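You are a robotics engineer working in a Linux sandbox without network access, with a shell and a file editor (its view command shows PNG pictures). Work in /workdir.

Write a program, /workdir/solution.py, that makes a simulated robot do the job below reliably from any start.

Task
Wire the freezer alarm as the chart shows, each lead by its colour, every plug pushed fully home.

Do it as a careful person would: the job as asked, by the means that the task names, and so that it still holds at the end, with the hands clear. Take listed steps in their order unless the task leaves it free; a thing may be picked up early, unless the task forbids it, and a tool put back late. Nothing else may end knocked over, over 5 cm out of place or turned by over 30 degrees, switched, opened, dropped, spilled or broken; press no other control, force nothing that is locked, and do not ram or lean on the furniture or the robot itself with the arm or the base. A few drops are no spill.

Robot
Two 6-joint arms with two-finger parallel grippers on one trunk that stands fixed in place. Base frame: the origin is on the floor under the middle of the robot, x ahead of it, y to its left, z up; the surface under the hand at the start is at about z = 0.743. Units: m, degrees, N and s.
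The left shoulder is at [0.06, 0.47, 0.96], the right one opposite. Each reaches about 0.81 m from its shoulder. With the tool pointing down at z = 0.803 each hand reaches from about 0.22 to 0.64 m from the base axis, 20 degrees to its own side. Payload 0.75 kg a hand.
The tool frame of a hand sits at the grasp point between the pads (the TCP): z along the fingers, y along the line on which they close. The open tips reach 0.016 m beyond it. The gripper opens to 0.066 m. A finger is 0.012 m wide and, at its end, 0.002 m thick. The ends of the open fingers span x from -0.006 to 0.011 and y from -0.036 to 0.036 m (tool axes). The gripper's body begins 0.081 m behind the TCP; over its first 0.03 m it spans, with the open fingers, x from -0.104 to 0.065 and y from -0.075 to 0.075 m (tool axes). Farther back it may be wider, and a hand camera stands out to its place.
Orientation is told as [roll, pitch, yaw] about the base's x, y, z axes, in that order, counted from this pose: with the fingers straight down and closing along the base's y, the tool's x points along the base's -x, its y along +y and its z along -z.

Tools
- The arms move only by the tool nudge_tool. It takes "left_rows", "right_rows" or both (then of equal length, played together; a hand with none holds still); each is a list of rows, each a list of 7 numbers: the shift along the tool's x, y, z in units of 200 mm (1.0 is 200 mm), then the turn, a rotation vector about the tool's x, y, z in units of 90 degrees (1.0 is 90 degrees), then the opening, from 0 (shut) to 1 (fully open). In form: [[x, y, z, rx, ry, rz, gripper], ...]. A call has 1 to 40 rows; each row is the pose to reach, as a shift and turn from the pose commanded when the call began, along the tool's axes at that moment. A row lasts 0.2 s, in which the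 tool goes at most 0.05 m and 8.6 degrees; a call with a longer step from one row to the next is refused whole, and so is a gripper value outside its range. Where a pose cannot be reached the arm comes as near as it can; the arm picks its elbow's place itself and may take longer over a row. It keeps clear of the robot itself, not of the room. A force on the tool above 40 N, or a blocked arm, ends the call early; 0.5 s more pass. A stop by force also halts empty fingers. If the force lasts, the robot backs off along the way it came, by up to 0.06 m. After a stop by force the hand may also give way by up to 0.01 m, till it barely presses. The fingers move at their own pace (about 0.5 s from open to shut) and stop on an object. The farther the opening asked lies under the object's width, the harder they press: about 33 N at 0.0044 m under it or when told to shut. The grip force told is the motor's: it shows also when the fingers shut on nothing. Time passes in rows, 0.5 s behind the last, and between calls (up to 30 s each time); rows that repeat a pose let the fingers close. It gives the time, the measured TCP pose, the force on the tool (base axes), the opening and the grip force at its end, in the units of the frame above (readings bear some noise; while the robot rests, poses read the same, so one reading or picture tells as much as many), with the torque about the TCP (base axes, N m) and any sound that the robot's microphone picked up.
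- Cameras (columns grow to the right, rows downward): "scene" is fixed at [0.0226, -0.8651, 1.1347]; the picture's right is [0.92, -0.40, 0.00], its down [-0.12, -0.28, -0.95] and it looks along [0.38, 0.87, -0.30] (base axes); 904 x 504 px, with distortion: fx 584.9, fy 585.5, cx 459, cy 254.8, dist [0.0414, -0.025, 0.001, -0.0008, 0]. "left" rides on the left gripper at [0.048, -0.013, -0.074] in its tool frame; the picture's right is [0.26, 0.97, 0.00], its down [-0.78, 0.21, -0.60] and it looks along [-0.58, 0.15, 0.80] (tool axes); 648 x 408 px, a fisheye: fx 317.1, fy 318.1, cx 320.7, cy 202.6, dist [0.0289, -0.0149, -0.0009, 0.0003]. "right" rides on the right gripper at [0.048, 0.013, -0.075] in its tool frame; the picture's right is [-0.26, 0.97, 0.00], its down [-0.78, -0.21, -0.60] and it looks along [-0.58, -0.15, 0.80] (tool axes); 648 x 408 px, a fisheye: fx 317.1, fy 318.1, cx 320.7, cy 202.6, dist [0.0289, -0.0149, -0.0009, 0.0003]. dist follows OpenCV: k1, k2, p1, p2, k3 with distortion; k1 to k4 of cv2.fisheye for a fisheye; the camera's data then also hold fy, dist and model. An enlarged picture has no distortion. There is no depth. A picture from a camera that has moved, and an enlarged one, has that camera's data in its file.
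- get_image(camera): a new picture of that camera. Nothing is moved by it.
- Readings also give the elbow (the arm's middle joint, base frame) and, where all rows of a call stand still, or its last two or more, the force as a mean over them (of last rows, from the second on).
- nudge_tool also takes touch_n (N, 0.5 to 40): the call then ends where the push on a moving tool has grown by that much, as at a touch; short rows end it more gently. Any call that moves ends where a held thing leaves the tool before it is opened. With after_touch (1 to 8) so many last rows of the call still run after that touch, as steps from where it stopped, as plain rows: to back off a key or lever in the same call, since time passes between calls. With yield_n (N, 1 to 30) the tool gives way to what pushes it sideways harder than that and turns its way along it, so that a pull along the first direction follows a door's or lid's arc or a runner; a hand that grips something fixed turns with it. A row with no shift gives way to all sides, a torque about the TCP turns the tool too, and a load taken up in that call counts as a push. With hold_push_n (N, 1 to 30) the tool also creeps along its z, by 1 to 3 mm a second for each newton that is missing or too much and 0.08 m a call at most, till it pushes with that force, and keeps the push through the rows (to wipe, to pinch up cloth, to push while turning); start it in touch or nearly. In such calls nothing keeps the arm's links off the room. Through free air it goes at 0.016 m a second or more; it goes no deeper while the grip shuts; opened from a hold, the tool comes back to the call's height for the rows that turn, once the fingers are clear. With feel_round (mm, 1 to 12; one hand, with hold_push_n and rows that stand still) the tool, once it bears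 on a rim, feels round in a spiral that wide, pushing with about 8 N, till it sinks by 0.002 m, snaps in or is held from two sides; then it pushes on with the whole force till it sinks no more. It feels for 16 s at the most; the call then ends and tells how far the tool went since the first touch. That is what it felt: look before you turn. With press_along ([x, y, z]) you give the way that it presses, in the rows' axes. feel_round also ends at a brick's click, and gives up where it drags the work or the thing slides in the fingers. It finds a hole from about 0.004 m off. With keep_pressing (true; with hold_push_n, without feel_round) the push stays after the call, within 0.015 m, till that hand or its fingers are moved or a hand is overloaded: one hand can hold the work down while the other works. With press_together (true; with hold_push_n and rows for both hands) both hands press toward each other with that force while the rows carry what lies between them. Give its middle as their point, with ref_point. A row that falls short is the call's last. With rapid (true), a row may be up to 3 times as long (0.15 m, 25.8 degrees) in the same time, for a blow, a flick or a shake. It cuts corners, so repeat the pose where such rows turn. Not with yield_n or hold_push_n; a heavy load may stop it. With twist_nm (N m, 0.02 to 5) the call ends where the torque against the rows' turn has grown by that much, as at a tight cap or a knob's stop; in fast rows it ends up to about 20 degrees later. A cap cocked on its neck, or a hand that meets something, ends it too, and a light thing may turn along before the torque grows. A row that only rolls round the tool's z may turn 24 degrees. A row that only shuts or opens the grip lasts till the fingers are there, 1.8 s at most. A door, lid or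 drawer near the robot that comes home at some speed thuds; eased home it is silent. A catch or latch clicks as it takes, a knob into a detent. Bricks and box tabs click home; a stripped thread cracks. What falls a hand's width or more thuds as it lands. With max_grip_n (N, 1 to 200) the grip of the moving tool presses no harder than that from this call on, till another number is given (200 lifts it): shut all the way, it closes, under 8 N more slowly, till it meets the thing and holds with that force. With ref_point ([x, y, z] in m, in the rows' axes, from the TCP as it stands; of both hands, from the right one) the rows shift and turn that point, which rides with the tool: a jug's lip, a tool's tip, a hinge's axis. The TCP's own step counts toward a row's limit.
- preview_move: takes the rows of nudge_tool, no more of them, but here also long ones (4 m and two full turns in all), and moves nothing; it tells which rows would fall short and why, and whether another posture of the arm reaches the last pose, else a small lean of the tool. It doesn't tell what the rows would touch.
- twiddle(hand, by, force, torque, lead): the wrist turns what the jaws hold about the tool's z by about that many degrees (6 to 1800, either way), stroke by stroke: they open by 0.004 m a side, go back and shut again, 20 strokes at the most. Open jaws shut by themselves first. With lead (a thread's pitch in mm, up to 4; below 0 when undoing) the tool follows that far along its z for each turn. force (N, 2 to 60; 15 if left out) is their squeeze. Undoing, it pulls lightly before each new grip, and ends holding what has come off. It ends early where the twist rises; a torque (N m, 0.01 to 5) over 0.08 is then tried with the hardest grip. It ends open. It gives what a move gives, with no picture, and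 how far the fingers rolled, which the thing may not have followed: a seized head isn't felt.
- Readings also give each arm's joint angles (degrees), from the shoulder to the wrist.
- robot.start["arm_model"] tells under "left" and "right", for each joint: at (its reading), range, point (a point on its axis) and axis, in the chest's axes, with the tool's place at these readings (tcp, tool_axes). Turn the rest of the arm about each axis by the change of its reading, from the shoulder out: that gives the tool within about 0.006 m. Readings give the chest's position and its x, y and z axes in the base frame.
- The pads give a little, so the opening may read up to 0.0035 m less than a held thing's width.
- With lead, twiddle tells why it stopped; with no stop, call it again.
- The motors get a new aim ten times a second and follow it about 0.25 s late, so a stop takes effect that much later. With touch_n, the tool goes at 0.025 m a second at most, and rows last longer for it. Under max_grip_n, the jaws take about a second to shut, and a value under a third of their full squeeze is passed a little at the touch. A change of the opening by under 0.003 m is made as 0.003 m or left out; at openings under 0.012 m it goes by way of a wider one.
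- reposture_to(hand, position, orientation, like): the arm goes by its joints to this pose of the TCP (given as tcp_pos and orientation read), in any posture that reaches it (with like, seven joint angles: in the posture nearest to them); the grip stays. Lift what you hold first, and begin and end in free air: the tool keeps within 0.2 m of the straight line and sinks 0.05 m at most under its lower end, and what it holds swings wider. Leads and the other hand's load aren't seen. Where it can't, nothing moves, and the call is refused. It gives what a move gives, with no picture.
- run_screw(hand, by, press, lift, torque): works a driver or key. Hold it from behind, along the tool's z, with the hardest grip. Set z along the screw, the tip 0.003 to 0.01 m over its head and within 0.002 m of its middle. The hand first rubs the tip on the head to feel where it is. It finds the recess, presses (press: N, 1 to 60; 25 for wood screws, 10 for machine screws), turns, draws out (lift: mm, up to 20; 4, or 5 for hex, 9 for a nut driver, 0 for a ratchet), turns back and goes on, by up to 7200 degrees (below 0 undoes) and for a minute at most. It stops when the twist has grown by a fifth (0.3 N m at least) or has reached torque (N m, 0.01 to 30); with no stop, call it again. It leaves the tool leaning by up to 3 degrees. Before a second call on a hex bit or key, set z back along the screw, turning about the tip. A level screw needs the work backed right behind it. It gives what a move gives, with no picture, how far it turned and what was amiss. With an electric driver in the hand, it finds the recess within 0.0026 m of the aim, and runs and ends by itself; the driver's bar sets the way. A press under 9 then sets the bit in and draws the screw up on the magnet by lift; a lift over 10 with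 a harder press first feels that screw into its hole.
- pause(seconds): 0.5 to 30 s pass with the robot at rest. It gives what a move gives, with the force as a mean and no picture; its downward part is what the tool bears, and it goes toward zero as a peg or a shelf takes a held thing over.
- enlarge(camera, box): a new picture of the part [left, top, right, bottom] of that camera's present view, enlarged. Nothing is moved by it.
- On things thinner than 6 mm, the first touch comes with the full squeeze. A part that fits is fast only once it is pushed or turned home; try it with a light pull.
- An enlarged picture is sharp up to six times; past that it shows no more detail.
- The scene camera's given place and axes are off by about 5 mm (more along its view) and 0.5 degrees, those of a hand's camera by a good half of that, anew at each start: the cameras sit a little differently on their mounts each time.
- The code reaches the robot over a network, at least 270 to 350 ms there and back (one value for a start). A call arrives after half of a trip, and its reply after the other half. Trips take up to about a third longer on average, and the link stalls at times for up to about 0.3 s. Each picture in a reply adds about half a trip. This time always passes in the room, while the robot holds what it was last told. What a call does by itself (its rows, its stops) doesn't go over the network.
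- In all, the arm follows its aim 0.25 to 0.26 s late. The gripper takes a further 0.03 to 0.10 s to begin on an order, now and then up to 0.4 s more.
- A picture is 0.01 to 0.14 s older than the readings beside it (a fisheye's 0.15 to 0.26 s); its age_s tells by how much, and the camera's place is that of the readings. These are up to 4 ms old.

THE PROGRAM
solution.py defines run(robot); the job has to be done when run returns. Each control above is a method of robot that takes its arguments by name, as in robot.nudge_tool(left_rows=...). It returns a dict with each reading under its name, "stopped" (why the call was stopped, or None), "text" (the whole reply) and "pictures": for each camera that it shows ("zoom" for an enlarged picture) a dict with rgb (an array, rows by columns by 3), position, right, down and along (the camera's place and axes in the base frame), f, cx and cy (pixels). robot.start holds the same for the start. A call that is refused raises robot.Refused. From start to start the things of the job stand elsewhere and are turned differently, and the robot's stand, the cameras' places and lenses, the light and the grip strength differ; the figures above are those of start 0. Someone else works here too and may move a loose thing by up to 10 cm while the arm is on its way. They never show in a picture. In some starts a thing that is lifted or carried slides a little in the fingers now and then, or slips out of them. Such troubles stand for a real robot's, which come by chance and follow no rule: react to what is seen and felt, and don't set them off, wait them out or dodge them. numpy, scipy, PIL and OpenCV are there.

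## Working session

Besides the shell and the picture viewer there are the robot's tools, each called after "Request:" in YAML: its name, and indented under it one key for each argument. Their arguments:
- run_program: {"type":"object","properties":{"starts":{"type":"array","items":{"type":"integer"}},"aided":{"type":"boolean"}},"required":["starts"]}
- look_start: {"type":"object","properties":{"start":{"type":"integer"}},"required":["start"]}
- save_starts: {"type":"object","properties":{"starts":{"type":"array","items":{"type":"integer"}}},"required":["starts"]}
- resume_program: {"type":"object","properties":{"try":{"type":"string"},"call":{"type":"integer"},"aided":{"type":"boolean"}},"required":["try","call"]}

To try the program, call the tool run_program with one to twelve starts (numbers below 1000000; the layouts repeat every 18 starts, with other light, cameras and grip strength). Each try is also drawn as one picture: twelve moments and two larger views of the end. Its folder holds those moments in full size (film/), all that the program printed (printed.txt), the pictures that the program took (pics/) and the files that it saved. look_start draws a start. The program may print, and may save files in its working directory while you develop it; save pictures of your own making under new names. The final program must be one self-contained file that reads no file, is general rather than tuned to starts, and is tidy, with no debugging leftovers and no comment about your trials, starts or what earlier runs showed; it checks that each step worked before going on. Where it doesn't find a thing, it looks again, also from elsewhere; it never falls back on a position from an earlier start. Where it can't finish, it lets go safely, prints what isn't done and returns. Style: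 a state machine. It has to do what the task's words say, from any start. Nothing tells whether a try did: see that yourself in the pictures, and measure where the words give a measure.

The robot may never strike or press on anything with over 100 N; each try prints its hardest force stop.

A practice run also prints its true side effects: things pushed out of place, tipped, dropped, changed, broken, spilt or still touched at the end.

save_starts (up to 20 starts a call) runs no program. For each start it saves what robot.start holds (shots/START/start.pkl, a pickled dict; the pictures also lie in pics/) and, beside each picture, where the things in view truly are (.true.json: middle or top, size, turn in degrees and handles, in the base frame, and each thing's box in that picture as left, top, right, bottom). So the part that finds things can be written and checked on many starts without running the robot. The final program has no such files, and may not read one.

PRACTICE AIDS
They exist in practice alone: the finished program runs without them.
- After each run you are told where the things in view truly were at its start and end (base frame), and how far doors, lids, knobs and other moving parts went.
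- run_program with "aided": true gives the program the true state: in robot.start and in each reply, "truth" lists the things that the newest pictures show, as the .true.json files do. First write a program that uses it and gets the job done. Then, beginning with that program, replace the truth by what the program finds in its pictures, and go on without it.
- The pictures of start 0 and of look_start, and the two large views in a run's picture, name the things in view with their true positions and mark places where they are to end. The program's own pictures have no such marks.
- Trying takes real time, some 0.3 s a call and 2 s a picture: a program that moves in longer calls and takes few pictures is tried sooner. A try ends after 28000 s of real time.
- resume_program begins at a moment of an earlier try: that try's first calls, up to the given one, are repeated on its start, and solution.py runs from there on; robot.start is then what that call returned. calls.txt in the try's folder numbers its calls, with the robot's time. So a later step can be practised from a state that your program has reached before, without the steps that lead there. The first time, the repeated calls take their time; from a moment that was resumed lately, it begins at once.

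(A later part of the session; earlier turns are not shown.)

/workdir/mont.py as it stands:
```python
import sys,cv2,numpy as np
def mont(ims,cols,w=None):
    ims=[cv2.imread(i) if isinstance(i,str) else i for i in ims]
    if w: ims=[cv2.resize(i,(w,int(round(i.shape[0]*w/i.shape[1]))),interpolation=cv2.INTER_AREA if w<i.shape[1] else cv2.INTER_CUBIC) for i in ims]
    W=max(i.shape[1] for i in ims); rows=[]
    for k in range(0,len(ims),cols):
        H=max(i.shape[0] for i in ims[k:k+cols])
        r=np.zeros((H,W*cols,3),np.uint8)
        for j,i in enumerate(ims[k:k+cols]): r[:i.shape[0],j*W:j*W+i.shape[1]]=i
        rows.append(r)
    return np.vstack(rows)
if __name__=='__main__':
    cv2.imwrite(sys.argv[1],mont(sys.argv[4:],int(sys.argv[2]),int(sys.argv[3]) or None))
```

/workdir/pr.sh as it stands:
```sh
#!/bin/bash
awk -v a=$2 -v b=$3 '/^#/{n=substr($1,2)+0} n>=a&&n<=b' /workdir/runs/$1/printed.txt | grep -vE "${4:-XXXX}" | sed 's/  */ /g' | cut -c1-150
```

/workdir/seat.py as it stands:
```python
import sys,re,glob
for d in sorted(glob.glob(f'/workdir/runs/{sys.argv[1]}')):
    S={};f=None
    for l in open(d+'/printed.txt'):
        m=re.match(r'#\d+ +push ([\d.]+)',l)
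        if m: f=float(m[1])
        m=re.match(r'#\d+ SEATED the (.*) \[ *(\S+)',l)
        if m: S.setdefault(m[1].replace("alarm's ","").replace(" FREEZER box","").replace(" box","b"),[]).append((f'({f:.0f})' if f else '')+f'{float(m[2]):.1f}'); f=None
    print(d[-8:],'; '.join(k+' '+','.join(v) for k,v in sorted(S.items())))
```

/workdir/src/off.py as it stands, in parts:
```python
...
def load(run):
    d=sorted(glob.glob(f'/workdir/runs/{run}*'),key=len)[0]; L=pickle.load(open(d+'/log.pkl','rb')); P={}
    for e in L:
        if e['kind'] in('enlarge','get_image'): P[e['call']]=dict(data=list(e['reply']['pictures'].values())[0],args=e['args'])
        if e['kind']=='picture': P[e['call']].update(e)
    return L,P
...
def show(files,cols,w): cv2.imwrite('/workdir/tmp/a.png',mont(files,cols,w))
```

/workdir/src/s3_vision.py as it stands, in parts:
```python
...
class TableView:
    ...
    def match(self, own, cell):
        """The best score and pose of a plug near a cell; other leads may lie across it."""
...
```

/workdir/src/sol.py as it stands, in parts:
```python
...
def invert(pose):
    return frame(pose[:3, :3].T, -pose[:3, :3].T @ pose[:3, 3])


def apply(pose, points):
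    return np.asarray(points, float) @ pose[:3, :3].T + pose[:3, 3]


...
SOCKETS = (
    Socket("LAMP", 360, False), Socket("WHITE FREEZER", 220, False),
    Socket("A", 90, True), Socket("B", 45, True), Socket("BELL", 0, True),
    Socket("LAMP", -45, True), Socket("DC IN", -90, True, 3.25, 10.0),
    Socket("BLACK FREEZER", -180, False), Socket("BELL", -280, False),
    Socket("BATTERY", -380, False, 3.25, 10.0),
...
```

Request:
run_program:
  starts: [34,18,19,20,21,22]
  aided: true

```text
start 34: the program ran to its end; ended at 1158 s after 755 calls; force stops 0; side effects: none; picture: runs/033_start34/film.png
truly, at the start (base frame, m): green lead middle [0.305, -0.087, 0.745]; green plug middle [0.36, 0.161, 0.749], turned -12.0 degrees; green plug middle [0.253, -0.336, 0.749], turned 168.0 degrees; yellow lead middle [0.478, 0.068, 0.745]; yellow plug middle [0.545, 0.272, 0.749], turned -17.0 degrees; yellow plug middle [0.413, -0.136, 0.749], turned 162.0 degrees; purple lead middle [0.472, -0.068, 0.745]; purple plug middle [0.489, 0.185, 0.749], turned 7.0 degrees; purple plug middle [0.437, -0.319, 0.749], turned 172.0 degrees; orange lead middle [0.408, 0.141, 0.745]; orange plug middle [0.462, 0.44, 0.749], turned -10.0 degrees; orange plug middle [0.354, -0.158, 0.749], turned 170.0 degrees; red lead middle [0.481, -0.149, 0.745]; red plug middle [0.518, 0.1, 0.749], turned -9.0 degrees; red plug middle [0.442, -0.397, 0.749], turned 171.0 degrees
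truly, at the end (base frame, m): green lead middle [0.425, -0.066, 0.763]; green plug middle [0.558, 0.053, 0.787], turned -97.0 degrees; green plug middle [0.524, -0.215, 0.788], turned -97.0 degrees; yellow lead middle [0.467, 0.083, 0.763]; yellow plug middle [0.574, 0.181, 0.787], turned -97.0 degrees; yellow plug middle [0.552, 0.008, 0.787], turned -97.0 degrees; purple lead middle [0.431, -0.142, 0.76]; purple plug middle [0.547, -0.037, 0.788], turned -97.0 degrees; purple plug middle [0.511, -0.315, 0.788], turned -97.0 degrees; orange lead middle [0.447, 0.135, 0.76]; orange plug middle [0.592, 0.32, 0.787], turned -97.0 degrees; orange plug middle [0.541, -0.081, 0.787], turned -97.0 degrees; red lead middle [0.411, -0.268, 0.76]; red plug middle [0.533, -0.126, 0.787], turned -97.0 degrees; red plug middle [0.496, -0.413, 0.787], turned -98.0 degrees
 -0.06]
#714 plug purple support 0.52 filled 1.00 0.00 moved [ 3.23  0.   -0.    0.   -0.   -0.43]
#714 SEATED the alarm's BELL [ 1.23  0.   -0.    0.   -0.   -0.43]
#714 STATE inspect
#717 STATE check
#718 labels -45 support 0.86 moved [ 0.35  0.48  0.07 -0.01 -0.01  0.01]
#718 plug orange support 0.70 filled 1.00 0.00 moved [ 2.93  0.22 -0.   -0.   -0.    0.07]
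#718 SEATED the alarm's LAMP [ 0.93  0.22 -0.   -0.   -0.    0.07]
#718 STATE inspect
#721 STATE check
#722 labels -90 support 0.91 moved [ 0.24 -0.06  0.16  0.   -0.01  0.  ]
#722 plug red support 0.66 filled 1.00 0.00 moved [ 3.    0.09 -0.   -0.01 -0.    0.18]
#722 SEATED the alarm's DC IN [ 1.    0.09 -0.   -0.01 -0.    0.18]
#722 STATE inspect
#725 STATE check
#726 labels -280 support 0.98 moved [ 0.31 -0.08  0.05 -0.01 -0.02  0.01]
#726 plug purple support 0.61 filled 1.00 0.00 moved [ 2.37 -0.    0.    0.01  0.   -0.07]
#726 SEATED the BELL box [ 0.37 -0.    0.    0.01  0.   -0.07]
#726 STATE regrip
#732 plug purple support 0.99 filled 1.00 0.00 moved [-0.94 -0.15  0.87 -0.    0.78 -1.08]
#732 held: tips at [-13.98  -0.11  -4.56] tilt 30.77 width 11.70
#732 labels -280 support 0.89 moved [ 0.4  -0.35  0.   -0.04 -0.02  0.01]
#732 TIP [12.68 -0.02  1.07] was [13.71  0.11  0.34] angles [ 0.67 -1.24]
#732 STATE push
#733   push 2.00 [12.66 -0.23  0.93] F 11.28 w 11.70 
#734   push 4.00 [12.54 -0.39  0.98] F 11.28 w 11.70 
#735   push 6.00 [12.8  -0.71  0.85] F 4.96 w 11.70 
#736   push 8.00 [12.74 -0.69  0.83] F 12.95 w 11.70 
#737   push 10.00 [12.95 -0.74  1.02] F 6.81 w 11.70 
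#738   push 12.00 [13.14 -0.73  0.81] F 9.48 w 11.70 
#739   push 14.00 [13.41 -0.56  0.62] F 10.99 w 11.70 
#740   push 16.00 [13.3  -0.51  0.7 ] F 20.59 w 11.70 
#741   push 18.00 [13.91 -0.4   0.43] F 13.38 w 11.70 
#742   push 20.00 [14.23 -0.42  0.75] F 15.42 w 11.70 
#743   push 22.00 [14.66 -0.7   0.69] F 15.87 w 11.70 
#743 STATE release
#746 STATE check
#747 labels -280 support 0.91 moved [ 0.24  0.03  0.04 -0.02 -0.02  0.01]
#747 plug purple support 0.60 filled 1.00 0.00 moved [ 2.45 -0.04  0.    0.    0.    0.09]
#747 SEATED the BELL box [ 0.45 -0.04  0.    0.    0.    0.09]
#747 STATE inspect
#750 STATE check
#751 labels -380 support 1.00 moved [ 0.35 -0.05  0.12 -0.02 -0.01  0.02]
#751 plug red support 0.50 filled 1.00 0.00 moved [ 2.66 -0.01  0.    0.    0.   -0.59]
#751 SEATED the BATTERY box [ 0.66 -0.01  0.    0.    0.   -0.59]
#751 STATE inspect
#751 STATE finish
All plugs are home.
real 1481 cpu 45

start 18: the program ran to its end; ended at 1340 s after 856 calls; force stops 0; side effects: none; picture: runs/033_start18/film.png
truly, at the start (base frame, m): green lead middle [0.351, -0.156, 0.752]; green plug middle [0.368, 0.098, 0.756], turned -4.0 degrees; green plug middle [0.335, -0.409, 0.756], turned 176.0 degrees; yellow lead middle [0.437, 0.157, 0.752]; yellow plug middle [0.468, 0.369, 0.756], turned -8.0 degrees; yellow plug middle [0.406, -0.054, 0.756], turned 172.0 degrees; purple lead middle [0.46, -0.188, 0.752]; purple plug middle [0.478, 0.066, 0.756], turned -4.0 degrees; purple plug middle [0.444, -0.441, 0.756], turned 176.0 degrees; orange lead middle [0.351, 0.079, 0.752]; orange plug middle [0.426, 0.374, 0.756], turned -14.0 degrees; orange plug middle [0.276, -0.216, 0.756], turned 166.0 degrees; red lead middle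 [0.463, -0.021, 0.752]; red plug middle [0.522, 0.224, 0.756], turned -14.0 degrees; red plug middle [0.403, -0.265, 0.756], turned 166.0 degrees
truly, at the end (base frame, m): green lead middle [0.406, -0.05, 0.773]; green plug middle [0.538, 0.072, 0.794], turned -96.0 degrees; green plug middle [0.507, -0.197, 0.794], turned -97.0 degrees; yellow lead middle [0.438, 0.126, 0.771]; yellow plug middle [0.552, 0.201, 0.794], turned -97.0 degrees; yellow plug middle [0.533, 0.027, 0.794], turned -96.0 degrees; purple lead middle [0.438, -0.107, 0.783]; purple plug middle [0.528, -0.018, 0.794], turned 83.0 degrees; purple plug middle [0.496, -0.296, 0.794], turned 84.0 degrees; orange lead middle [0.426, 0.153, 0.769]; orange plug middle [0.568, 0.34, 0.794], turned -96.0 degrees; orange plug middle [0.523, -0.062, 0.794], turned -97.0 degrees; red lead middle [0.389, -0.244, 0.768]; red plug middle [0.515, -0.107, 0.794], turned -96.0 degrees; red plug middle [0.483, -0.395, 0.794], turned -96.0 degrees
12  0.07 -0.04 -0.02  0.02]
#812 TIP [12.85  0.04  0.85] was [13.16  0.23 -0.43] angles [ 0.65 -0.5 ]
#812 STATE push
#813   push 2.00 [12.84  0.3   0.87] F 8.16 w 11.50 
#814   push 4.00 [12.94  0.31  0.79] F 8.71 w 11.50 
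#815   push 6.00 [13.04  0.25  0.7 ] F 4.63 w 11.50 
#816   push 8.00 [13.05  0.23  0.75] F 16.12 w 11.50 
#817   push 10.00 [13.25  0.14  0.81] F 8.79 w 11.50 
#818   push 12.00 [13.27 -0.02  0.88] F 9.86 w 11.50 
#819   push 14.00 [13.63 -0.18  0.87] F 13.03 w 11.50 
#820   push 16.00 [13.54 -0.25  0.98] F 20.08 w 11.50 
#821   push 18.00 [13.83 -0.33  0.9 ] F 14.43 w 11.50 
#822   push 20.00 [13.93 -0.22  0.89] F 15.60 w 11.50 
#823   push 22.00 [14.01 -0.14  1.  ] F 18.89 w 11.50 
#823 STATE release
#826 STATE check
#827 labels -280 support 1.00 moved [ 0.45  0.17  0.32 -0.03 -0.02  0.01]
#827 plug purple support 0.71 filled 1.00 0.00 moved [ 2.38  0.03  0.    0.01  0.   -0.29]
#827 SEATED the BELL box [ 0.38  0.03  0.    0.01  0.   -0.29]
#827 STATE inspect
#830 STATE check
#831 labels -380 support 1.00 moved [ 0.37  0.42  0.03 -0.01 -0.01  0.01]
#831 plug red support 0.66 filled 1.00 0.00 moved [ 2.41 -0.05  0.   -0.01  0.   -0.42]
#831 SEATED the BATTERY box [ 0.41 -0.05  0.   -0.01  0.   -0.42]
#831 STATE regrip
#837 plug red support 0.94 filled 1.00 0.00 moved [ 0.63  0.01  1.3  -0.    0.56 -0.05]
#837 held: tips at [-15.56  -0.03  -4.95] tilt 30.56 width 11.50
#837 labels -380 support 0.99 moved [ 0.38  0.49 -0.09  0.01 -0.    0.01]
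#837 TIP [9.12 0.08 0.92] was [ 8.51 -0.06 -0.39] angles [-0.26  0.44]
#837 STATE push
#838   push 2.00 [9.31 0.01 1.01] F 8.05 w 11.50 
#839   push 4.00 [ 9.36 -0.06  1.02] F 9.02 w 11.50 
#840   push 6.00 [9.46 0.05 1.1 ] F 5.84 w 11.50 
#841   push 8.00 [9.44 0.16 1.39] F 11.23 w 11.50 
#842   push 10.00 [ 9.88 -0.07  1.04] F 9.53 w 11.50 
#843   push 12.00 [ 9.91 -0.06  0.9 ] F 10.78 w 11.50 
#844   push 14.00 [10.02 -0.12  0.99] F 11.39 w 11.50 
#845   push 16.00 [10.06 -0.02  1.24] F 20.64 w 11.50 
#846   push 18.00 [11.12  0.08  0.99] F 13.41 w 11.50 
#847   push 20.00 [11.42  0.04  0.81] F 16.37 w 11.50 
#848   push 22.00 [11.35 -0.04  0.76] F 17.51 w 11.50 
#848 STATE release
#851 STATE check
#852 labels -380 support 1.00 moved [ 0.37  0.35  0.05 -0.01 -0.01  0.01]
#852 plug red support 0.57 filled 1.00 0.00 moved [ 2.74 -0.07  0.   -0.01  0.    0.44]
#852 SEATED the BATTERY box [ 0.74 -0.07  0.   -0.01  0.    0.44]
#852 STATE inspect
#852 STATE finish
All plugs are home.
real 1785 cpu 55

start 19: the program ran to its end; ended at 1032 s after 648 calls; force stops 0; side effects: none; picture: runs/033_start19/film.png
truly, at the start (base frame, m): green lead middle [0.375, -0.113, 0.735]; green plug middle [0.304, 0.131, 0.737], turned -163.0 degrees; green plug middle [0.429, -0.361, 0.737], turned 13.0 degrees; yellow lead middle [0.376, 0.101, 0.733]; yellow plug middle [0.352, 0.314, 0.737], turned 9.0 degrees; yellow plug middle [0.397, -0.112, 0.737], turned -174.0 degrees; purple lead middle [0.447, -0.026, 0.733]; purple plug middle [0.453, 0.228, 0.737], turned -1.0 degrees; purple plug middle [0.444, -0.28, 0.737], turned 179.0 degrees; orange lead middle [0.28, 0.132, 0.733]; orange plug middle [0.247, 0.434, 0.737], turned 6.0 degrees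; orange plug middle [0.312, -0.17, 0.737], turned -174.0 degrees; red lead middle [0.339, -0.082, 0.733]; red plug middle [0.316, 0.162, 0.737], turned 22.0 degrees; red plug middle [0.317, -0.332, 0.737], turned 175.0 degrees
truly, at the end (base frame, m): green lead middle [0.412, -0.083, 0.752]; green plug middle [0.518, 0.06, 0.775], turned 94.0 degrees; green plug middle [0.539, -0.209, 0.775], turned 94.0 degrees; yellow lead middle [0.414, 0.08, 0.752]; yellow plug middle [0.509, 0.19, 0.775], turned -86.0 degrees; yellow plug middle [0.522, 0.015, 0.775], turned -85.0 degrees; purple lead middle [0.444, -0.135, 0.757]; purple plug middle [0.525, -0.029, 0.775], turned -86.0 degrees; purple plug middle [0.546, -0.309, 0.776], turned -86.0 degrees; orange lead middle [0.393, 0.117, 0.749]; orange plug middle [0.498, 0.33, 0.775], turned -86.0 degrees; orange plug middle [0.529, -0.074, 0.775], turned -86.0 degrees; red lead middle [0.429, -0.271, 0.753]; red plug middle [0.53, -0.119, 0.776], turned -86.0 degrees; red plug middle [0.551, -0.408, 0.775], turned -86.0 degrees
1]
#607 plug orange support 0.68 filled 1.00 0.00 moved [ 2.83  0.15 -0.    0.01 -0.   -0.26]
#607 SEATED the alarm's LAMP [ 0.83  0.15 -0.    0.01 -0.   -0.26]
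#607 STATE inspect
#610 STATE check
#611 labels -90 support 0.91 moved [ 0.07  0.3  -0.   -0.01 -0.   -0.  ]
#611 plug red support 0.84 filled 1.00 0.00 moved [ 3.72  0.16 -0.   -0.   -0.    0.2 ]
#611 SEATED the alarm's DC IN [ 1.72  0.16 -0.   -0.   -0.    0.2 ]
#611 STATE inspect
#614 STATE check
#615 labels -180 support 0.99 moved [ 0.56  0.01  0.26  0.02 -0.01  0.01]
#615 plug green support 0.88 filled 1.00 0.00 moved [ 3.02 -0.01  0.    0.    0.   -0.21]
#615 SEATED the BLACK FREEZER box [ 1.02 -0.01  0.    0.    0.   -0.21]
#615 STATE inspect
#618 STATE check
#619 labels -280 support 0.97 moved [ 0.43  0.08  0.15 -0.02 -0.    0.02]
#619 plug purple support 0.68 filled 1.00 0.00 moved [ 2.43  0.03  0.   -0.    0.   -0.68]
#619 SEATED the BELL box [ 0.43  0.03  0.   -0.    0.   -0.68]
#619 STATE regrip
#625 plug purple support 0.95 filled 1.00 0.00 moved [-1.72 -0.19  0.77 -0.    0.68 -0.92]
#625 held: tips at [-13.21  -0.02  -4.43] tilt 30.67 width 11.50
#625 labels -280 support 0.95 moved [ 0.35  0.08  0.01 -0.03 -0.01  0.  ]
#625 TIP [13.23 -0.01  0.89] was [14.88  0.31  0.11] angles [-0.18 -0.45]
#625 STATE push
#626   push 2.00 [13.33  0.05  1.03] F 10.48 w 11.50 
#627   push 4.00 [13.35  0.14  0.93] F 13.36 w 11.50 
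#628   push 6.00 [13.52 -0.01  0.75] F 3.92 w 11.50 
#629   push 8.00 [13.58  0.14  0.9 ] F 18.82 w 11.50 
#630   push 10.00 [13.68  0.07  0.55] F 6.26 w 11.50 
#631   push 12.00 [13.69  0.17  0.57] F 7.53 w 11.50 
#632   push 14.00 [13.91  0.13  0.42] F 12.43 w 11.50 
#633   push 16.00 [14.43  0.2   0.83] F 24.67 w 11.50 
#634   push 18.00 [15.24  0.23  0.06] F 11.41 w 11.50 
#635   push 20.00 [16.53  0.38  0.02] F 12.83 w 11.50 
#636   push 22.00 [16.93  0.41 -0.38] F 14.82 w 11.50 
#636 STATE release
#639 STATE check
#640 labels -280 support 0.98 moved [ 0.3   0.11 -0.12 -0.02 -0.01  0.01]
#640 plug purple support 0.61 filled 1.00 0.00 moved [ 2.75 -0.03  0.    0.01  0.    0.15]
#640 SEATED the BELL box [ 0.75 -0.03  0.    0.01  0.    0.15]
#640 STATE inspect
#643 STATE check
#644 labels -380 support 1.00 moved [ 0.47  0.35 -0.05  0.01 -0.01  0.01]
#644 plug red support 0.48 filled 1.00 0.00 moved [ 2.72 -0.05  0.    0.    0.   -0.15]
#644 SEATED the BATTERY box [ 0.72 -0.05  0.    0.    0.   -0.15]
#644 STATE inspect
#644 STATE finish
All plugs are home.
real 1340 cpu 40

start 20: the program ran to its end; ended at 1152 s after 726 calls; force stops 0; side effects: none; picture: runs/033_start20/film.png
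truly, at the start (base frame, m): green lead middle [0.381, -0.259, 0.736]; green plug middle [0.378, -0.005, 0.739], turned 1.0 degrees; green plug middle [0.386, -0.513, 0.739], turned -179.0 degrees; yellow lead middle [0.437, -0.058, 0.736]; yellow plug middle [0.443, 0.156, 0.74], turned -1.0 degrees; yellow plug middle [0.432, -0.272, 0.74], turned 179.0 degrees; purple lead middle [0.53, -0.181, 0.736]; purple plug middle [0.526, 0.073, 0.739], turned 1.0 degrees; purple plug middle [0.537, -0.435, 0.739], turned -179.0 degrees; orange lead middle [0.3, -0.086, 0.736]; orange plug middle [0.295, 0.218, 0.74], turned 1.0 degrees; orange plug middle [0.304, -0.39, 0.74], turned -179.0 degrees; red lead middle [0.398, -0.163, 0.736]; red plug middle [0.403, 0.088, 0.74], turned -1.0 degrees; red plug middle [0.393, -0.415, 0.74], turned 179.0 degrees
truly, at the end (base frame, m): green lead middle [0.445, -0.165, 0.753]; green plug middle [0.56, -0.025, 0.778], turned -89.0 degrees; green plug middle [0.561, -0.295, 0.778], turned -90.0 degrees; yellow lead middle [0.452, 0.016, 0.759]; yellow plug middle [0.559, 0.105, 0.778], turned 90.0 degrees; yellow plug middle [0.56, -0.07, 0.778], turned 90.0 degrees; purple lead middle [0.449, -0.252, 0.752]; purple plug middle [0.56, -0.115, 0.778], turned -90.0 degrees; purple plug middle [0.562, -0.395, 0.778], turned -90.0 degrees; orange lead middle [0.438, 0.044, 0.752]; orange plug middle [0.558, 0.245, 0.778], turned -90.0 degrees; orange plug middle [0.561, -0.16, 0.778], turned -89.0 degrees; red lead middle [0.449, -0.35, 0.755]; red plug middle [0.559, -0.205, 0.778], turned -90.0 degrees; red plug middle [0.56, -0.494, 0.778], turned -90.0 degrees
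01]
#685 plug purple support 0.82 filled 1.00 0.00 moved [ 2.78  0.12 -0.   -0.   -0.    0.23]
#685 SEATED the alarm's BELL [ 0.78  0.12 -0.   -0.   -0.    0.23]
#685 STATE inspect
#688 STATE check
#689 labels -90 support 0.91 moved [ 0.12  0.36  0.44  0.02 -0.   -0.01]
#689 plug red support 0.69 filled 1.00 0.00 moved [ 3.12  0.07 -0.   -0.01 -0.    0.03]
#689 SEATED the alarm's DC IN [ 1.12  0.07 -0.   -0.01 -0.    0.03]
#689 STATE inspect
#692 STATE check
#693 labels -180 support 1.00 moved [ 0.08 -0.02  0.06  0.   -0.    0.01]
#693 plug green support 0.84 filled 0.95 0.00 moved [ 2.52  0.    0.    0.    0.   -0.04]
#693 SEATED the BLACK FREEZER box [ 0.52  0.    0.    0.    0.   -0.04]
#693 STATE inspect
#696 STATE check
#697 labels -280 support 0.99 moved [ 0.3   0.32 -0.02 -0.03 -0.01  0.02]
#697 plug purple support 0.83 filled 1.00 0.00 moved [ 2.29 -0.13  0.    0.    0.    0.02]
#697 SEATED the BELL box [ 0.29 -0.13  0.    0.    0.    0.02]
#697 STATE regrip
#703 plug purple support 0.81 filled 1.00 0.00 moved [-0.02 -0.02  0.47  0.    1.33  0.  ]
#703 held: tips at [-14.86   0.02  -4.32] tilt 31.33 width 11.60
#703 labels -280 support 0.95 moved [ 0.36  0.5  -0.14 -0.05 -0.01  0.  ]
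#703 TIP [13.18 -0.26  0.21] was [13.26 -0.1  -0.06] angles [ 1.29 -0.07]
#703 STATE push
#704   push 2.00 [13.37 -0.41  0.16] F 9.33 w 11.60 
#705   push 4.00 [13.28 -0.41  0.17] F 10.72 w 11.60 
#706   push 6.00 [13.49 -0.18 -0.28] F 3.64 w 11.60 
#707   push 8.00 [13.49 -0.05 -0.13] F 16.70 w 11.60 
#708   push 10.00 [13.7  -0.23 -0.38] F 4.67 w 11.60 
#709   push 12.00 [13.82 -0.09 -0.65] F 9.14 w 11.60 
#710   push 14.00 [14.02 -0.04 -0.66] F 10.13 w 11.60 
#711   push 16.00 [13.99  0.05 -0.37] F 22.06 w 11.60 
#712   push 18.00 [14.3  -0.14 -0.42] F 11.71 w 11.60 
#713   push 20.00 [14.74  0.07 -0.83] F 13.40 w 11.60 
#714   push 22.00 [14.93 -0.01 -0.94] F 17.76 w 11.60 
#714 STATE release
#717 STATE check
#718 labels -280 support 0.99 moved [ 0.32  0.34 -0.09 -0.02 -0.01  0.02]
#718 plug purple support 0.77 filled 1.00 0.00 moved [ 2.65 -0.18  0.   -0.    0.    0.23]
#718 SEATED the BELL box [ 0.65 -0.18  0.   -0.    0.    0.23]
#718 STATE inspect
#721 STATE check
#722 labels -380 support 0.99 moved [ 0.27 -0.48 -0.17 -0.06 -0.01  0.03]
#722 plug red support 0.71 filled 1.00 0.00 moved [ 3.06 -0.06  0.    0.01  0.   -0.49]
#722 SEATED the BATTERY box [ 1.06 -0.06  0.    0.01  0.   -0.49]
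#722 STATE inspect
#722 STATE finish
All plugs are home.
real 1476 cpu 43

start 21: the program ran to its end; ended at 1198 s after 756 calls; force stops 0; side effects: none; picture: runs/033_start21/film.png
truly, at the start (base frame, m): green lead middle [0.289, -0.074, 0.737]; green plug middle [0.269, 0.179, 0.74], turned 5.0 degrees; green plug middle [0.31, -0.327, 0.74], turned -175.0 degrees; yellow lead middle [0.412, 0.181, 0.737]; yellow plug middle [0.363, 0.389, 0.74], turned 13.0 degrees; yellow plug middle [0.46, -0.028, 0.74], turned -167.0 degrees; purple lead middle [0.402, -0.042, 0.737]; purple plug middle [0.363, 0.206, 0.74], turned 15.0 degrees; purple plug middle [0.429, -0.292, 0.74], turned -165.0 degrees; orange lead middle [0.253, 0.134, 0.736]; orange plug middle [0.245, 0.438, 0.74], turned 1.0 degrees; orange plug middle [0.26, -0.17, 0.74], turned -179.0 degrees; red lead middle [0.408, -0.049, 0.737]; red plug middle [0.319, 0.185, 0.74], turned 10.0 degrees; red plug middle [0.491, -0.285, 0.74], turned -166.0 degrees
truly, at the end (base frame, m): green lead middle [0.369, -0.057, 0.754]; green plug middle [0.465, 0.094, 0.779], turned -82.0 degrees; green plug middle [0.504, -0.173, 0.779], turned -82.0 degrees; yellow lead middle [0.359, 0.11, 0.754]; yellow plug middle [0.446, 0.222, 0.779], turned -82.0 degrees; yellow plug middle [0.472, 0.049, 0.779], turned -81.0 degrees; purple lead middle [0.417, -0.112, 0.754]; purple plug middle [0.478, 0.005, 0.779], turned -82.0 degrees; purple plug middle [0.519, -0.273, 0.779], turned -82.0 degrees; orange lead middle [0.336, 0.145, 0.753]; orange plug middle [0.426, 0.361, 0.779], turned -81.0 degrees; orange plug middle [0.485, -0.04, 0.779], turned -82.0 degrees; red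 lead middle [0.412, -0.258, 0.754]; red plug middle [0.489, -0.085, 0.779], turned -82.0 degrees; red plug middle [0.531, -0.372, 0.779], turned -82.0 degrees
bels -280 support 0.93 moved [ 0.27  0.09  0.25 -0.03 -0.01  0.  ]
#713 TIP [13.59  0.02  0.89] was [12.94 -0.65 -0.21] angles [-0.61  0.12]
#713 STATE push
#714   push 2.00 [13.8   0.54  0.85] F 12.29 w 11.50 
#715   push 4.00 [13.85  0.62  0.78] F 15.16 w 11.50 
#716   push 6.00 [13.89  0.86  0.43] F 4.41 w 11.50 
#717   push 8.00 [14.25  0.9   0.77] F 21.10 w 11.50 
#718   push 10.00 [14.49  0.72  0.45] F 7.31 w 11.50 
#719   push 12.00 [14.66  0.88  0.21] F 10.46 w 11.50 
#720   push 14.00 [14.89  0.84  0.31] F 11.89 w 11.50 
#721   push 16.00 [15.4   1.14  0.97] F 25.46 w 11.50 
#722   push 18.00 [15.96  0.88  0.09] F 13.40 w 11.50 
#723   push 20.00 [19.31  1.17 -0.35] F 13.02 w 11.50 
#723 STATE release
#726 STATE check
#727 labels -280 support 0.95 moved [ 0.25  0.18  0.32 -0.02 -0.    0.01]
#727 plug purple support 0.66 filled 1.00 0.00 moved [ 2.76 -0.04  0.   -0.    0.    0.46]
#727 SEATED the BELL box [ 0.76 -0.04  0.   -0.    0.    0.46]
#727 STATE inspect
#730 STATE check
#731 labels -380 support 1.00 moved [ 0.38  0.4   0.2  -0.02 -0.    0.01]
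#731 plug red support 0.55 filled 1.00 0.00 moved [ 2.42 -0.13  0.    0.   -0.    0.38]
#731 SEATED the BATTERY box [ 0.42 -0.13  0.    0.   -0.    0.38]
#731 STATE regrip
#737 plug red support 0.78 filled 1.00 0.00 moved [ 0.83 -0.39  0.73 -0.   -2.01  0.16]
#737 held: tips at [-15.95   0.43  -3.68] tilt 27.99 width 11.50
#737 labels -380 support 0.95 moved [ 0.32  0.41  0.26 -0.01 -0.    0.  ]
#737 TIP [10.93 -0.39  0.7 ] was [10.05 -0.41 -0.38] angles [-1.86  0.98]
#737 STATE push
#738   push 2.00 [11.06 -0.12  0.69] F 11.31 w 11.50 
#739   push 4.00 [11.18 -0.1   0.66] F 14.40 w 11.50 
#740   push 6.00 [11.3   0.27  0.25] F 4.57 w 11.50 
#741   push 8.00 [11.31  0.22  0.63] F 17.83 w 11.50 
#742   push 10.00 [11.58  0.14  0.18] F 8.70 w 11.50 
#743   push 12.00 [11.55  0.21  0.14] F 10.05 w 11.50 
#744   push 14.00 [11.66  0.24  0.19] F 8.93 w 11.50 
#745   push 16.00 [11.79  0.55  0.81] F 23.73 w 11.50 
#746   push 18.00 [12.5   0.17 -0.1 ] F 15.11 w 11.50 
#747   push 20.00 [13.36  0.48 -0.04] F 14.63 w 11.50 
#748   push 22.00 [14.1   0.24 -0.21] F 14.77 w 11.50 
#748 STATE release
#751 STATE check
#752 labels -380 support 0.99 moved [ 0.23  0.28  0.18 -0.   -0.01  0.  ]
#752 plug red support 0.50 filled 1.00 0.00 moved [ 2.98 -0.11  0.   -0.    0.    0.51]
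#752 SEATED the BATTERY box [ 0.98 -0.11  0.   -0.    0.    0.51]
#752 STATE inspect
#752 STATE finish
All plugs are home.
real 1460 cpu 51

start 22: the program ran to its end; ended at 1306 s after 838 calls; force stops 0; side effects: none; picture: runs/033_start22/film.png
truly, at the start (base frame, m): green lead middle [0.282, -0.104, 0.734]; green plug middle [0.333, 0.144, 0.737], turned -11.0 degrees; green plug middle [0.232, -0.354, 0.737], turned 169.0 degrees; yellow lead middle [0.416, 0.17, 0.734]; yellow plug middle [0.444, 0.382, 0.737], turned -8.0 degrees; yellow plug middle [0.387, -0.042, 0.737], turned 172.0 degrees; purple lead middle [0.382, 0.036, 0.734]; purple plug middle [0.382, 0.289, 0.737], turned 0.0 degrees; purple plug middle [0.379, -0.218, 0.737], turned 178.0 degrees; orange lead middle [0.341, 0.115, 0.734]; orange plug middle [0.38, 0.416, 0.737], turned -7.0 degrees; orange plug middle [0.302, -0.187, 0.737], turned 173.0 degrees; red lead middle [0.352, -0.133, 0.734]; red plug middle [0.395, 0.114, 0.737], turned -13.0 degrees; red plug middle [0.311, -0.382, 0.737], turned 170.0 degrees
truly, at the end (base frame, m): green lead middle [0.397, -0.02, 0.751]; green plug middle [0.541, 0.082, 0.776], turned -103.0 degrees; green plug middle [0.478, -0.181, 0.776], turned -103.0 degrees; yellow lead middle [0.453, 0.16, 0.754]; yellow plug middle [0.571, 0.208, 0.776], turned -104.0 degrees; yellow plug middle [0.53, 0.038, 0.776], turned -104.0 degrees; purple lead middle [0.388, -0.115, 0.754]; purple plug middle [0.52, -0.006, 0.776], turned -103.0 degrees; purple plug middle [0.455, -0.278, 0.776], turned -104.0 degrees; orange lead middle [0.44, 0.168, 0.751]; orange plug middle [0.603, 0.344, 0.776], turned -103.0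 degrees; orange plug middle [0.509, -0.049, 0.776], turned -104.0 degrees; red lead middle [0.366, -0.195, 0.752]; red plug middle [0.497, -0.092, 0.776], turned -104.0 degrees; red plug middle [0.429, -0.375, 0.776], turned -104.0 degrees
.16]
#798 held: tips at [-14.61   0.06  -4.1 ] tilt 30.18 width 11.50
#798 labels 0 support 0.91 moved [-0.17  0.31 -0.47  0.04 -0.    0.  ]
#798 TIP [13.7   0.21  0.34] was [14.09 -0.32 -0.34] angles [0.5  1.28]
#798 STATE push
#799   push 2.00 [13.27  0.37  0.25] F 16.62 w 11.50 
#800   push 4.00 [13.28  0.33  0.2 ] F 9.09 w 11.50 
#801   push 6.00 [13.55  0.5   0.06] F 24.95 w 11.50 
#802   push 8.00 [13.78  0.5  -0.02] F 24.84 w 11.50 
#803   push 10.00 [13.82  0.44 -0.07] F 25.54 w 11.50 
#804   push 12.00 [13.86  0.61  0.13] F 22.26 w 11.50 
#805   push 14.00 [13.91  0.57  0.18] F 24.41 w 11.50 
#806   push 16.00 [13.91  0.5  -0.02] F 24.67 w 11.50 
#807   push 18.00 [14.13  0.45  0.08] F 24.61 w 11.50 
#808   push 20.00 [14.31  0.54  0.2 ] F 29.93 w 11.50 
#809   push 22.00 [14.52  0.36  0.27] F 30.44 w 11.50 
#809 STATE release
#812 STATE check
#813 labels 0 support 0.96 moved [-0.33  0.32 -0.15  0.04  0.01 -0.02]
#813 plug purple support 0.75 filled 1.00 0.00 moved [ 2.82  0.16 -0.   -0.   -0.    0.28]
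#813 SEATED the alarm's BELL [ 0.82  0.16 -0.   -0.   -0.    0.28]
#813 STATE inspect
#816 STATE check
#817 labels -45 support 0.91 moved [-0.28  0.02 -0.29  0.03 -0.   -0.02]
#817 plug orange support 0.93 filled 1.00 0.00 moved [ 2.56  0.08 -0.   -0.   -0.    0.  ]
#817 SEATED the alarm's LAMP [ 0.56  0.08 -0.   -0.   -0.    0.  ]
#817 STATE inspect
#821 STATE check
#822 labels -90 support 0.91 moved [ 0.2   0.23  0.29  0.02 -0.   -0.01]
#822 plug red support 0.73 filled 1.00 0.00 moved [ 2.92  0.2  -0.   -0.   -0.   -0.66]
#822 SEATED the alarm's DC IN [ 0.92  0.2  -0.   -0.   -0.   -0.66]
#822 STATE inspect
#825 STATE check
#826 labels -180 support 1.00 moved [ 0.49  1.02  0.48  0.04 -0.   -0.01]
#826 plug green support 0.85 filled 1.00 0.00 moved [ 3.01  0.03  0.    0.01  0.   -0.26]
#826 SEATED the BLACK FREEZER box [ 1.01  0.03  0.    0.01  0.   -0.26]
#826 STATE inspect
#829 STATE check
#830 labels -280 support 0.95 moved [ 0.69  0.49  0.48 -0.02 -0.02  0.02]
#830 plug purple support 0.64 filled 1.00 0.00 moved [ 2.57  0.03  0.    0.01  0.   -0.11]
#830 SEATED the BELL box [ 0.57  0.03  0.    0.01  0.   -0.11]
#830 STATE inspect
#833 STATE check
#834 labels -380 support 0.97 moved [ 0.77  0.58  0.24 -0.01 -0.    0.02]
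#834 plug red support 0.48 filled 1.00 0.00 moved [ 2.84 -0.    0.    0.    0.   -0.23]
#834 SEATED the BATTERY box [ 0.84 -0.    0.    0.    0.   -0.23]
#834 STATE inspect
#834 STATE finish
All plugs are home.
real 1714 cpu 60
```

```bash
cd /workdir; python3 summ.py '033*' | cut -c1-330; python3 seat.py '033*'
```

```text
== /workdir/runs/033_start18
#104 red [-59 48] 76 -> DC IN R t24 r-16 a-14 c42 held(-12.2,2.8) !!grasp: the red plug sits badly in the fingers
#183 purple [-97 66] 84 -> BELL R t37 r0 a-13 c30 !!grasp: the purple plug is not where it was expected
#262 purple [-103 -380] -68 -> BELLb R t30 r0 a-13 c7 !!grasp: another lead lies across the purple plug
#277 purple [-144 -297] 114 -> None R t0 r0 a0 c0 SPOT [-130 -184] 114
#349 yellow [-128 -48] -92 -> B L t37 r0 a-13 c12 held(-14.3,-5.3) !!align: the plug has slid in the fingers
#387 yellow [-130 -109] -68 -> B L t37 r0 a-13 c14 held(-13.5,-1.8) !!align: the yellow plug is not where it was expected
#429 yellow [-157 -44] -60 -> None R t0 r0 a0 c9 SPOT [-130 3] -60
#751 inspect LAMPb=1. WHITE=0.7 A=0.5 B=0.8 BELL=0.3 REGRIP#772 | in[14.6 0.2 0.1] 22N@17.0 BELL=0.8 DC IN=0.7 BLACK=0.5 BELLb=0.2 REGRIP#806 | in[12.8 0.0 0.8] 22N@14.0 BELLb=0.3 BATTERYb=0.4 REGRIP#831 | in[9.1 0.0 0.9] 22N@11.3 BATTERYb=0.7 !!All plugs are home. !!real 1785 cpu 55
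== /workdir/runs/033_start19
#565 inspect WHITE=0.9 A=0.8 B=0.7 BELL=0.2 REGRIP#582 | in[15.3 -0.3 0.2] 22N@17.1 BELL=1.0 LAMP=0.8 DC IN=1.7 BLACK=1.0 BELLb=0.4 REGRIP#619 | in[13.2 -0.0 0.8] 22N@16.9 BELLb=0.7 BATTERYb=0.7 !!All plugs are home. !!real 1340 cpu 40
== /workdir/runs/033_start20
#105 purple [-51 131] 76 -> BELL R t24 r-16 a-14 c28 held(-14.6,0.5) !!align: the plug has slid in the fingers
#250 green [-191 -328] -92 -> BLACK R t24 r0 a-13 c7 held(-1.3,-2.8) !!grasp: the green plug sits badly in the fingers
#386 yellow [-172 -121] -92 -> B R t30 r0 a-16 c17 held(-18.6,0.2) | in[3.9 0.6 -0.4] snap12N@15.7 18N@17.2 S=0.2 REGRIP#430 | in[15.3 -0.1 -0.0] 22N@16.4 S=1.0
#663 inspect LAMPb=0.8 WHITE=0.6 A=0.6 B=1.0 BELL=0.7 DC IN=1.1 BLACK=0.5 BELLb=0.2 REGRIP#697 | in[13.1 -0.2 0.2] 22N@14.9 BELLb=0.6 BATTERYb=1.0 !!All plugs are home. !!real 1476 cpu 43
== /workdir/runs/033_start21
#55 red [-41 -288] -84 -> BATTERYb R t18 r16 a-14 c18 held(-14.0,1.3) !!grasp: the red plug sits badly in the fingers
#133 red [-114 55] 92 -> DC IN R t30 r0 a-13 c12 held(-13.4,1.0) !!grasp: the red plug sits badly in the fingers
#210 yellow [-35 -28] -92 -> B R t-12 r30 a-13 c43 SPOT [-150 11] -90 held(-16.4,0.3)
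#551 orange [-179 464] 84 -> LAMPb L t-12 r30 a-13 c39 SPOT [-130 439] 90 held(-13.1,0.7)
#673 inspect LAMPb=0.6 WHITE=0.6 A=0.4 B=0.7 BELL=1.0 DC IN=0.8 BLACK=0.9 BELLb=0.1 REGRIP#707 | in[13.5 0.0 0.8] 20N@19.3 BELLb=0.7 BATTERYb=0.4 REGRIP#731 | in[10.9 -0.3 0.7] 22N@14.1 BATTERYb=0.9 !!All plugs are home. !!real 1460 cpu 51
== /workdir/runs/033_start22
read_chart: the chart's coloured bars are not all in sight
read_chart: the chart's words are not legible
#539 yellow [-129 -59] -100 -> B L t30 r0 a-13 c25 !!grasp: another lead lies across the yellow plug
#562 yellow [-129 -59] -100 -> B L t30 r0 a-13 c24 !!grasp: another lead lies across the yellow plug
#585 yellow [-129 -59] -100 -> B L t30 r0 a-13 c26 held(-24.2,-4.9) !!grasp: the yellow plug sits badly in the fingers
#621 yellow [-171 60] 112 -> None L t0 r0 a0 c0 SPOT [-196 113] 112
#642 yellow [-132 -23] -60 -> B R t-12 r20 a-13 c39 SPOT [-123 -37] -60 !!grasp: the fingers hold no plug
#665 yellow [-207 104] 85 -> None L t0 r0 a0 c0 SPOT [-186 258] 86
#687 yellow [-173 87] -52 -> B L t30 r-8 a-14 c42 held(-21.0,-0.6) W12.9 !!grasp: another lead has come along with the yellow plug
#714 yellow [-138 131] -14 -> None L t0 r0 a0 c0 SPOT [-144 187] -15
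#776 inspect LAMPb=0.7 WHITE=0.7 A=0.5 BELL=0.2 REGRIP#792 | in[13.7 0.2 0.3] 22N@14.5 BELL=0.8 LAMP=0.5 DC IN=0.9 BLACK=1.0 BELLb=0.5 BATTERYb=0.8 !!All plugs are home. !!real 1714 cpu 60
== /workdir/runs/033_start34
#52 yellow [-53 304] 84 -> WHITE L t18 r-8 a-13 c14 held(-15.8,-1.2) | in[0.6 -0.7 -0.0] snap13N@15.9 19N@17.6 S=0.3 REGRIP#99 | in[15.6 0.5 -0.0] 22N@18.8 S=1.1
#129 yellow [-133 -102] -108 -> B R t-12 r-30 a-13 c39 SPOT [-123 -62] -60 held(-13.6,1.2)
#263 red [-142 -254] 88 -> None R t0 r0 a0 c0 SPOT [-121 -360] 89
#612 green [-264 -298] -100 -> BLACK R t24 r-16 a-14 c16 held(-13.7,0.2) !!align: the plug has slid in the fingers
#692 inspect LAMPb=1.0 WHITE=0.9 A=0.8 B=1.0 BELL=1.2 LAMP=0.9 DC IN=1. BELLb=0.3 REGRIP#726 | in[12.6 -0.0 1.0] 22N@14.6 BELLb=0.4 BATTERYb=0.6 !!All plugs are home. !!real 1481 cpu 45
_start18 A (17)0.8,0.5; B (18)0.6,0.8; BATTERYb (18)1.0,0.4,(22)0.7; BELL (18)0.8,0.3,(22)0.8; BELLb (18)0.4,0.3,(22)0.4; BLACK (18)0.6,0.5; DC IN (18)0.8,0.7; LAMP (17)1.0; LAMPb (19)0.9,1.0; WHITE (19)0.7,0.8
_start19 A (19)1.1,0.8; B (18)0.7,0.8; BATTERYb (17)1.1,0.7; BELL (17)1.3,0.2,(22)1.1; BELLb (17)1.0,0.4,(22)0.8; BLACK (18)1.0,1.0; DC IN (19)1.7,1.7; LAMP (19)1.1,0.8; LAMPb (20)0.9; WHITE (19)1.0,0.9
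_start20 A (20)1.0,0.7; B (18)0.3,(22)1.1,1.0; BATTERYb (23)1.3,1.1; BELL (21)0.9,0.8; BELLb (20)0.7,0.3,(22)0.7; BLACK (21)1.1,0.5; DC IN (18)1.1,1.1; LAMP (18)0.8; LAMPb (19)0.9,0.9; WHITE (18)1.0,0.6
_start21 A (19)0.8,0.5; B (18)0.7,0.8; BATTERYb (18)0.9,0.4,(22)1.0; BELL (18)0.8,1.1; BELLb (22)0.9,0.2,(20)0.8; BLACK (19)1.1,1.0; DC IN (18)1.0,0.9; LAMP (19)0.8; LAMPb (18)0.6,0.7; WHITE (18)0.6,0.6
_start22 A (19)1.1,0.5; B (18)0.8; BATTERYb (18)0.8,0.8; BELL (18)0.8,0.3,(22)0.8; BELLb (19)1.0,0.6; BLACK (22)0.8,1.0; DC IN (18)1.9,0.9; LAMP (18)1.2,0.6; LAMPb (18)0.7,0.8; WHITE (18)0.8,0.8
_start34 A (23)1.4,0.8; B (17)1.1,1.1; BATTERYb (19)1.0,0.7; BELL (13)1.0,1.2; BELLb (19)0.8,0.4,(22)0.5; BLACK (17)1.0; DC IN (22)0.9,1.0; LAMP (19)1.1,0.9; LAMPb (22)1.2,1.0; WHITE (19)0.3,(22)1.1,1.0
```

```bash
cd /workdir/src && cat off.py; cat > t22.py <<'EOF'
from off import *
import re,sys,glob
rows=[]
for d in sorted(glob.glob('/workdir/runs/'+sys.argv[1])):
    run=d.split('/')[-1]; L,P=load(run)
    T={e['call']:e['reply'].get('truth') for e in L if 'reply' in e}
    B={e['call']:e['board'] for e in L if e['kind']=='picture'}
    S={};push=False
    for l in open(d+'/printed.txt'):
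        if re.match(r'#\d+ +push',l): push=True
        m=re.match(r'#(\d+) SEATED (.*) \[ *(\S+)',l)
        if m:
            c=int(m[1]); s=[s for s in SOCKETS if str(s)==m[2]][0]; b=B[c]
            ps=[np.array(t['middle'])*1000 for t in (T[c] or []) if 'plug' in t.get('name',t.get('what','')) ]
            if ps:
                p=min(ps,key=lambda p:np.linalg.norm(apply(invert(b),p)-(-14,s.y,0)))
                if np.linalg.norm(apply(invert(b),p)-(-14,s.y,0))<25: S.setdefault(s,[]).append((float(m[3]),p@B[min(k for k in B if k>50)][:3,0],push))
            push=False
    for s,v in S.items():
        for a,b in zip(v,v[1:]): rows.append((b[2],b[0]-a[0],b[1]-a[1]))
r=np.array(rows)
for push in (0,1):
    x=r[r[:,0]==push]
    for lo,hi in ((-9,-.45),(-.45,-.15),(-.15,.15),(.15,.45),(.45,9)):
        y=x[(x[:,1]>lo)&(x[:,1]<=hi)]
        if len(y): print('after push' if push else 'at rest',lo,hi,len(y),'seen %.2f true %.2f'%(y[:,1].mean(),y[:,2].mean()))
EOF
python3 - <<'EOF'
import pickle
L=pickle.load(open('/workdir/runs/033_start19/log.pkl','rb'))
e=[e for e in L if e['kind']=='enlarge'][-1]; print(e['reply']['truth'][:3])
EOF
python3 t22.py '033*'
```

```text
import sol,pickle,sys,glob,time,os
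from sol import *
sys.path.insert(0,'/workdir')
from mont import mont
sol._OUT[0]='/workdir/tmp/o'
def load(run):
    d=sorted(glob.glob(f'/workdir/runs/{run}*'),key=len)[0]; L=pickle.load(open(d+'/log.pkl','rb')); P={}
    for e in L:
        if e['kind'] in('enlarge','get_image'): P[e['call']]=dict(data=list(e['reply']['pictures'].values())[0],args=e['args'])
        if e['kind']=='picture': P[e['call']].update(e)
    return L,P
def pic(e):
    p=Picture(e['data'],e['gains']); p.pose=e['pose']; sol._CALLS[0]=e['call']
    for s in(-1,1): p.hide(apply(p.pose@invert(e['mount']),finger_points(e['width'],s)))
    return p
class Rb:
    def __init__(s,L): s.start=L[0]['reply']
def show(files,cols,w): cv2.imwrite('/workdir/tmp/a.png',mont(files,cols,w))
[{'name': 'green lead', 'centre': [0.412, -0.083, 0.752], 'corners': [[0.515, -0.211, 0.775], [0.494, 0.058, 0.775], [0.4, 0.025, 0.753], [0.393, -0.173, 0.743]], 'top_z': 0.775}, {'name': 'green plug', 'centre': [0.518, 0.06, 0.775], 'size': [0.013, 0.013, 0.052], 'yaw': 94.0, 'tilt': 90, 'foot_top_z': [0.767, 0.783]}, {'name': 'green plug', 'centre': [0.539, -0.209, 0.775], 'size': [0.013, 0.013, 0.052], 'yaw': 94.0, 'tilt': 90, 'foot_top_z': [0.768, 0.782]}]Traceback (most recent call last):
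  File "/workdir/src/t22.py", line 14, in <module>
    ps=[np.array(t['middle'])*1000 for t in (T[c] or []) if 'plug' in t.get('name',t.get('what','')) ]
                 ~^^^^^^^^^^
KeyError: 'middle'
```

```bash
cd /workdir/src && sed -i "s/t\['middle'\]/t['centre']/" t22.py && python3 t22.py '0[23][039]_*'
```

```text
at rest -9 -0.45 34 seen -0.66 true -0.06
at rest -0.45 -0.15 45 seen -0.31 true -0.02
at rest -0.15 0.15 66 seen -0.01 true -0.01
at rest 0.15 0.45 15 seen 0.25 true -0.00
at rest 0.45 9 2 seen 0.47 true 0.00
after push -0.15 0.15 5 seen 0.06 true 0.03
after push 0.15 0.45 5 seen 0.31 true -0.01
after push 0.45 9 17 seen 1.00 true 0.53
```

```bash
cd /workdir && ./pr.sh 033_start22 36 60 'labels|calib' | head -30; cd src; cat > t23.py <<'EOF'
from off import *
L,P=load(sys.argv[1]); fs=[]
for c,e in P.items():
    if e['args']['camera']=='scene':
        f=f'/workdir/tmp/sc{c}.jpg'; cv2.imwrite(f,e['data']['rgb'][...,::-1]); fs.append(f); print(c,e['args'])
show(fs,3,500)
EOF
python3 t23.py 033_start22
```

```text
#43 STATE read_chart
#46 bars (0.12, None)
read_chart: the chart's coloured bars are not all in sight
#46 STATE read_chart
#49 bars (np.float64(0.025439026128669155), ['green', 'yellow', 'purple', 'orange', 'red'])
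#50 bars (np.float64(0.023844582220655653), ['green', 'yellow', 'purple', 'orange', 'red'])
#50 chart scores [0.83 0.85 0.85 0.92 0.91] [0.7 0.67 0.54 0.5 0.47]
#50 chart scores [0.85 0.41 0.91 0.51 0.79] [0.62 0.41 0.37 0.54 0.6 ]
read_chart: the chart's words are not legible
#50 STATE read_chart
#53 bars (np.float64(0.02545196284003379), ['green', 'yellow', 'purple', 'orange', 'red'])
#54 bars (np.float64(0.023905192147220825), ['green', 'yellow', 'purple', 'orange', 'red'])
#54 chart scores [0.83 0.86 0.85 0.92 0.9 ] [0.7 0.67 0.54 0.5 0.47]
#54 chart scores [0.85 0.92 0.93 0.85 0.79] [0.62 0.71 0.65 0.63 0.61]
The red lead joins the alarm's DC IN and the BATTERY box
The orange lead joins the LAMP box and the alarm's LAMP
The yellow lead joins the WHITE FREEZER box and the alarm's B
The green lead joins the alarm's A and the BLACK FREEZER box
The purple lead joins the alarm's BELL and the BELL box
#54 STATE scan
5 {'camera': 'scene'}
46 {'camera': 'scene', 'box': [436, 12, 815, 261]}
49 {'camera': 'scene', 'box': [436, 12, 815, 261]}
50 {'camera': 'scene', 'box': [438, 38, 693, 234]}
53 {'camera': 'scene', 'box': [436, 12, 815, 261]}
54 {'camera': 'scene', 'box': [438, 38, 693, 234]}
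```

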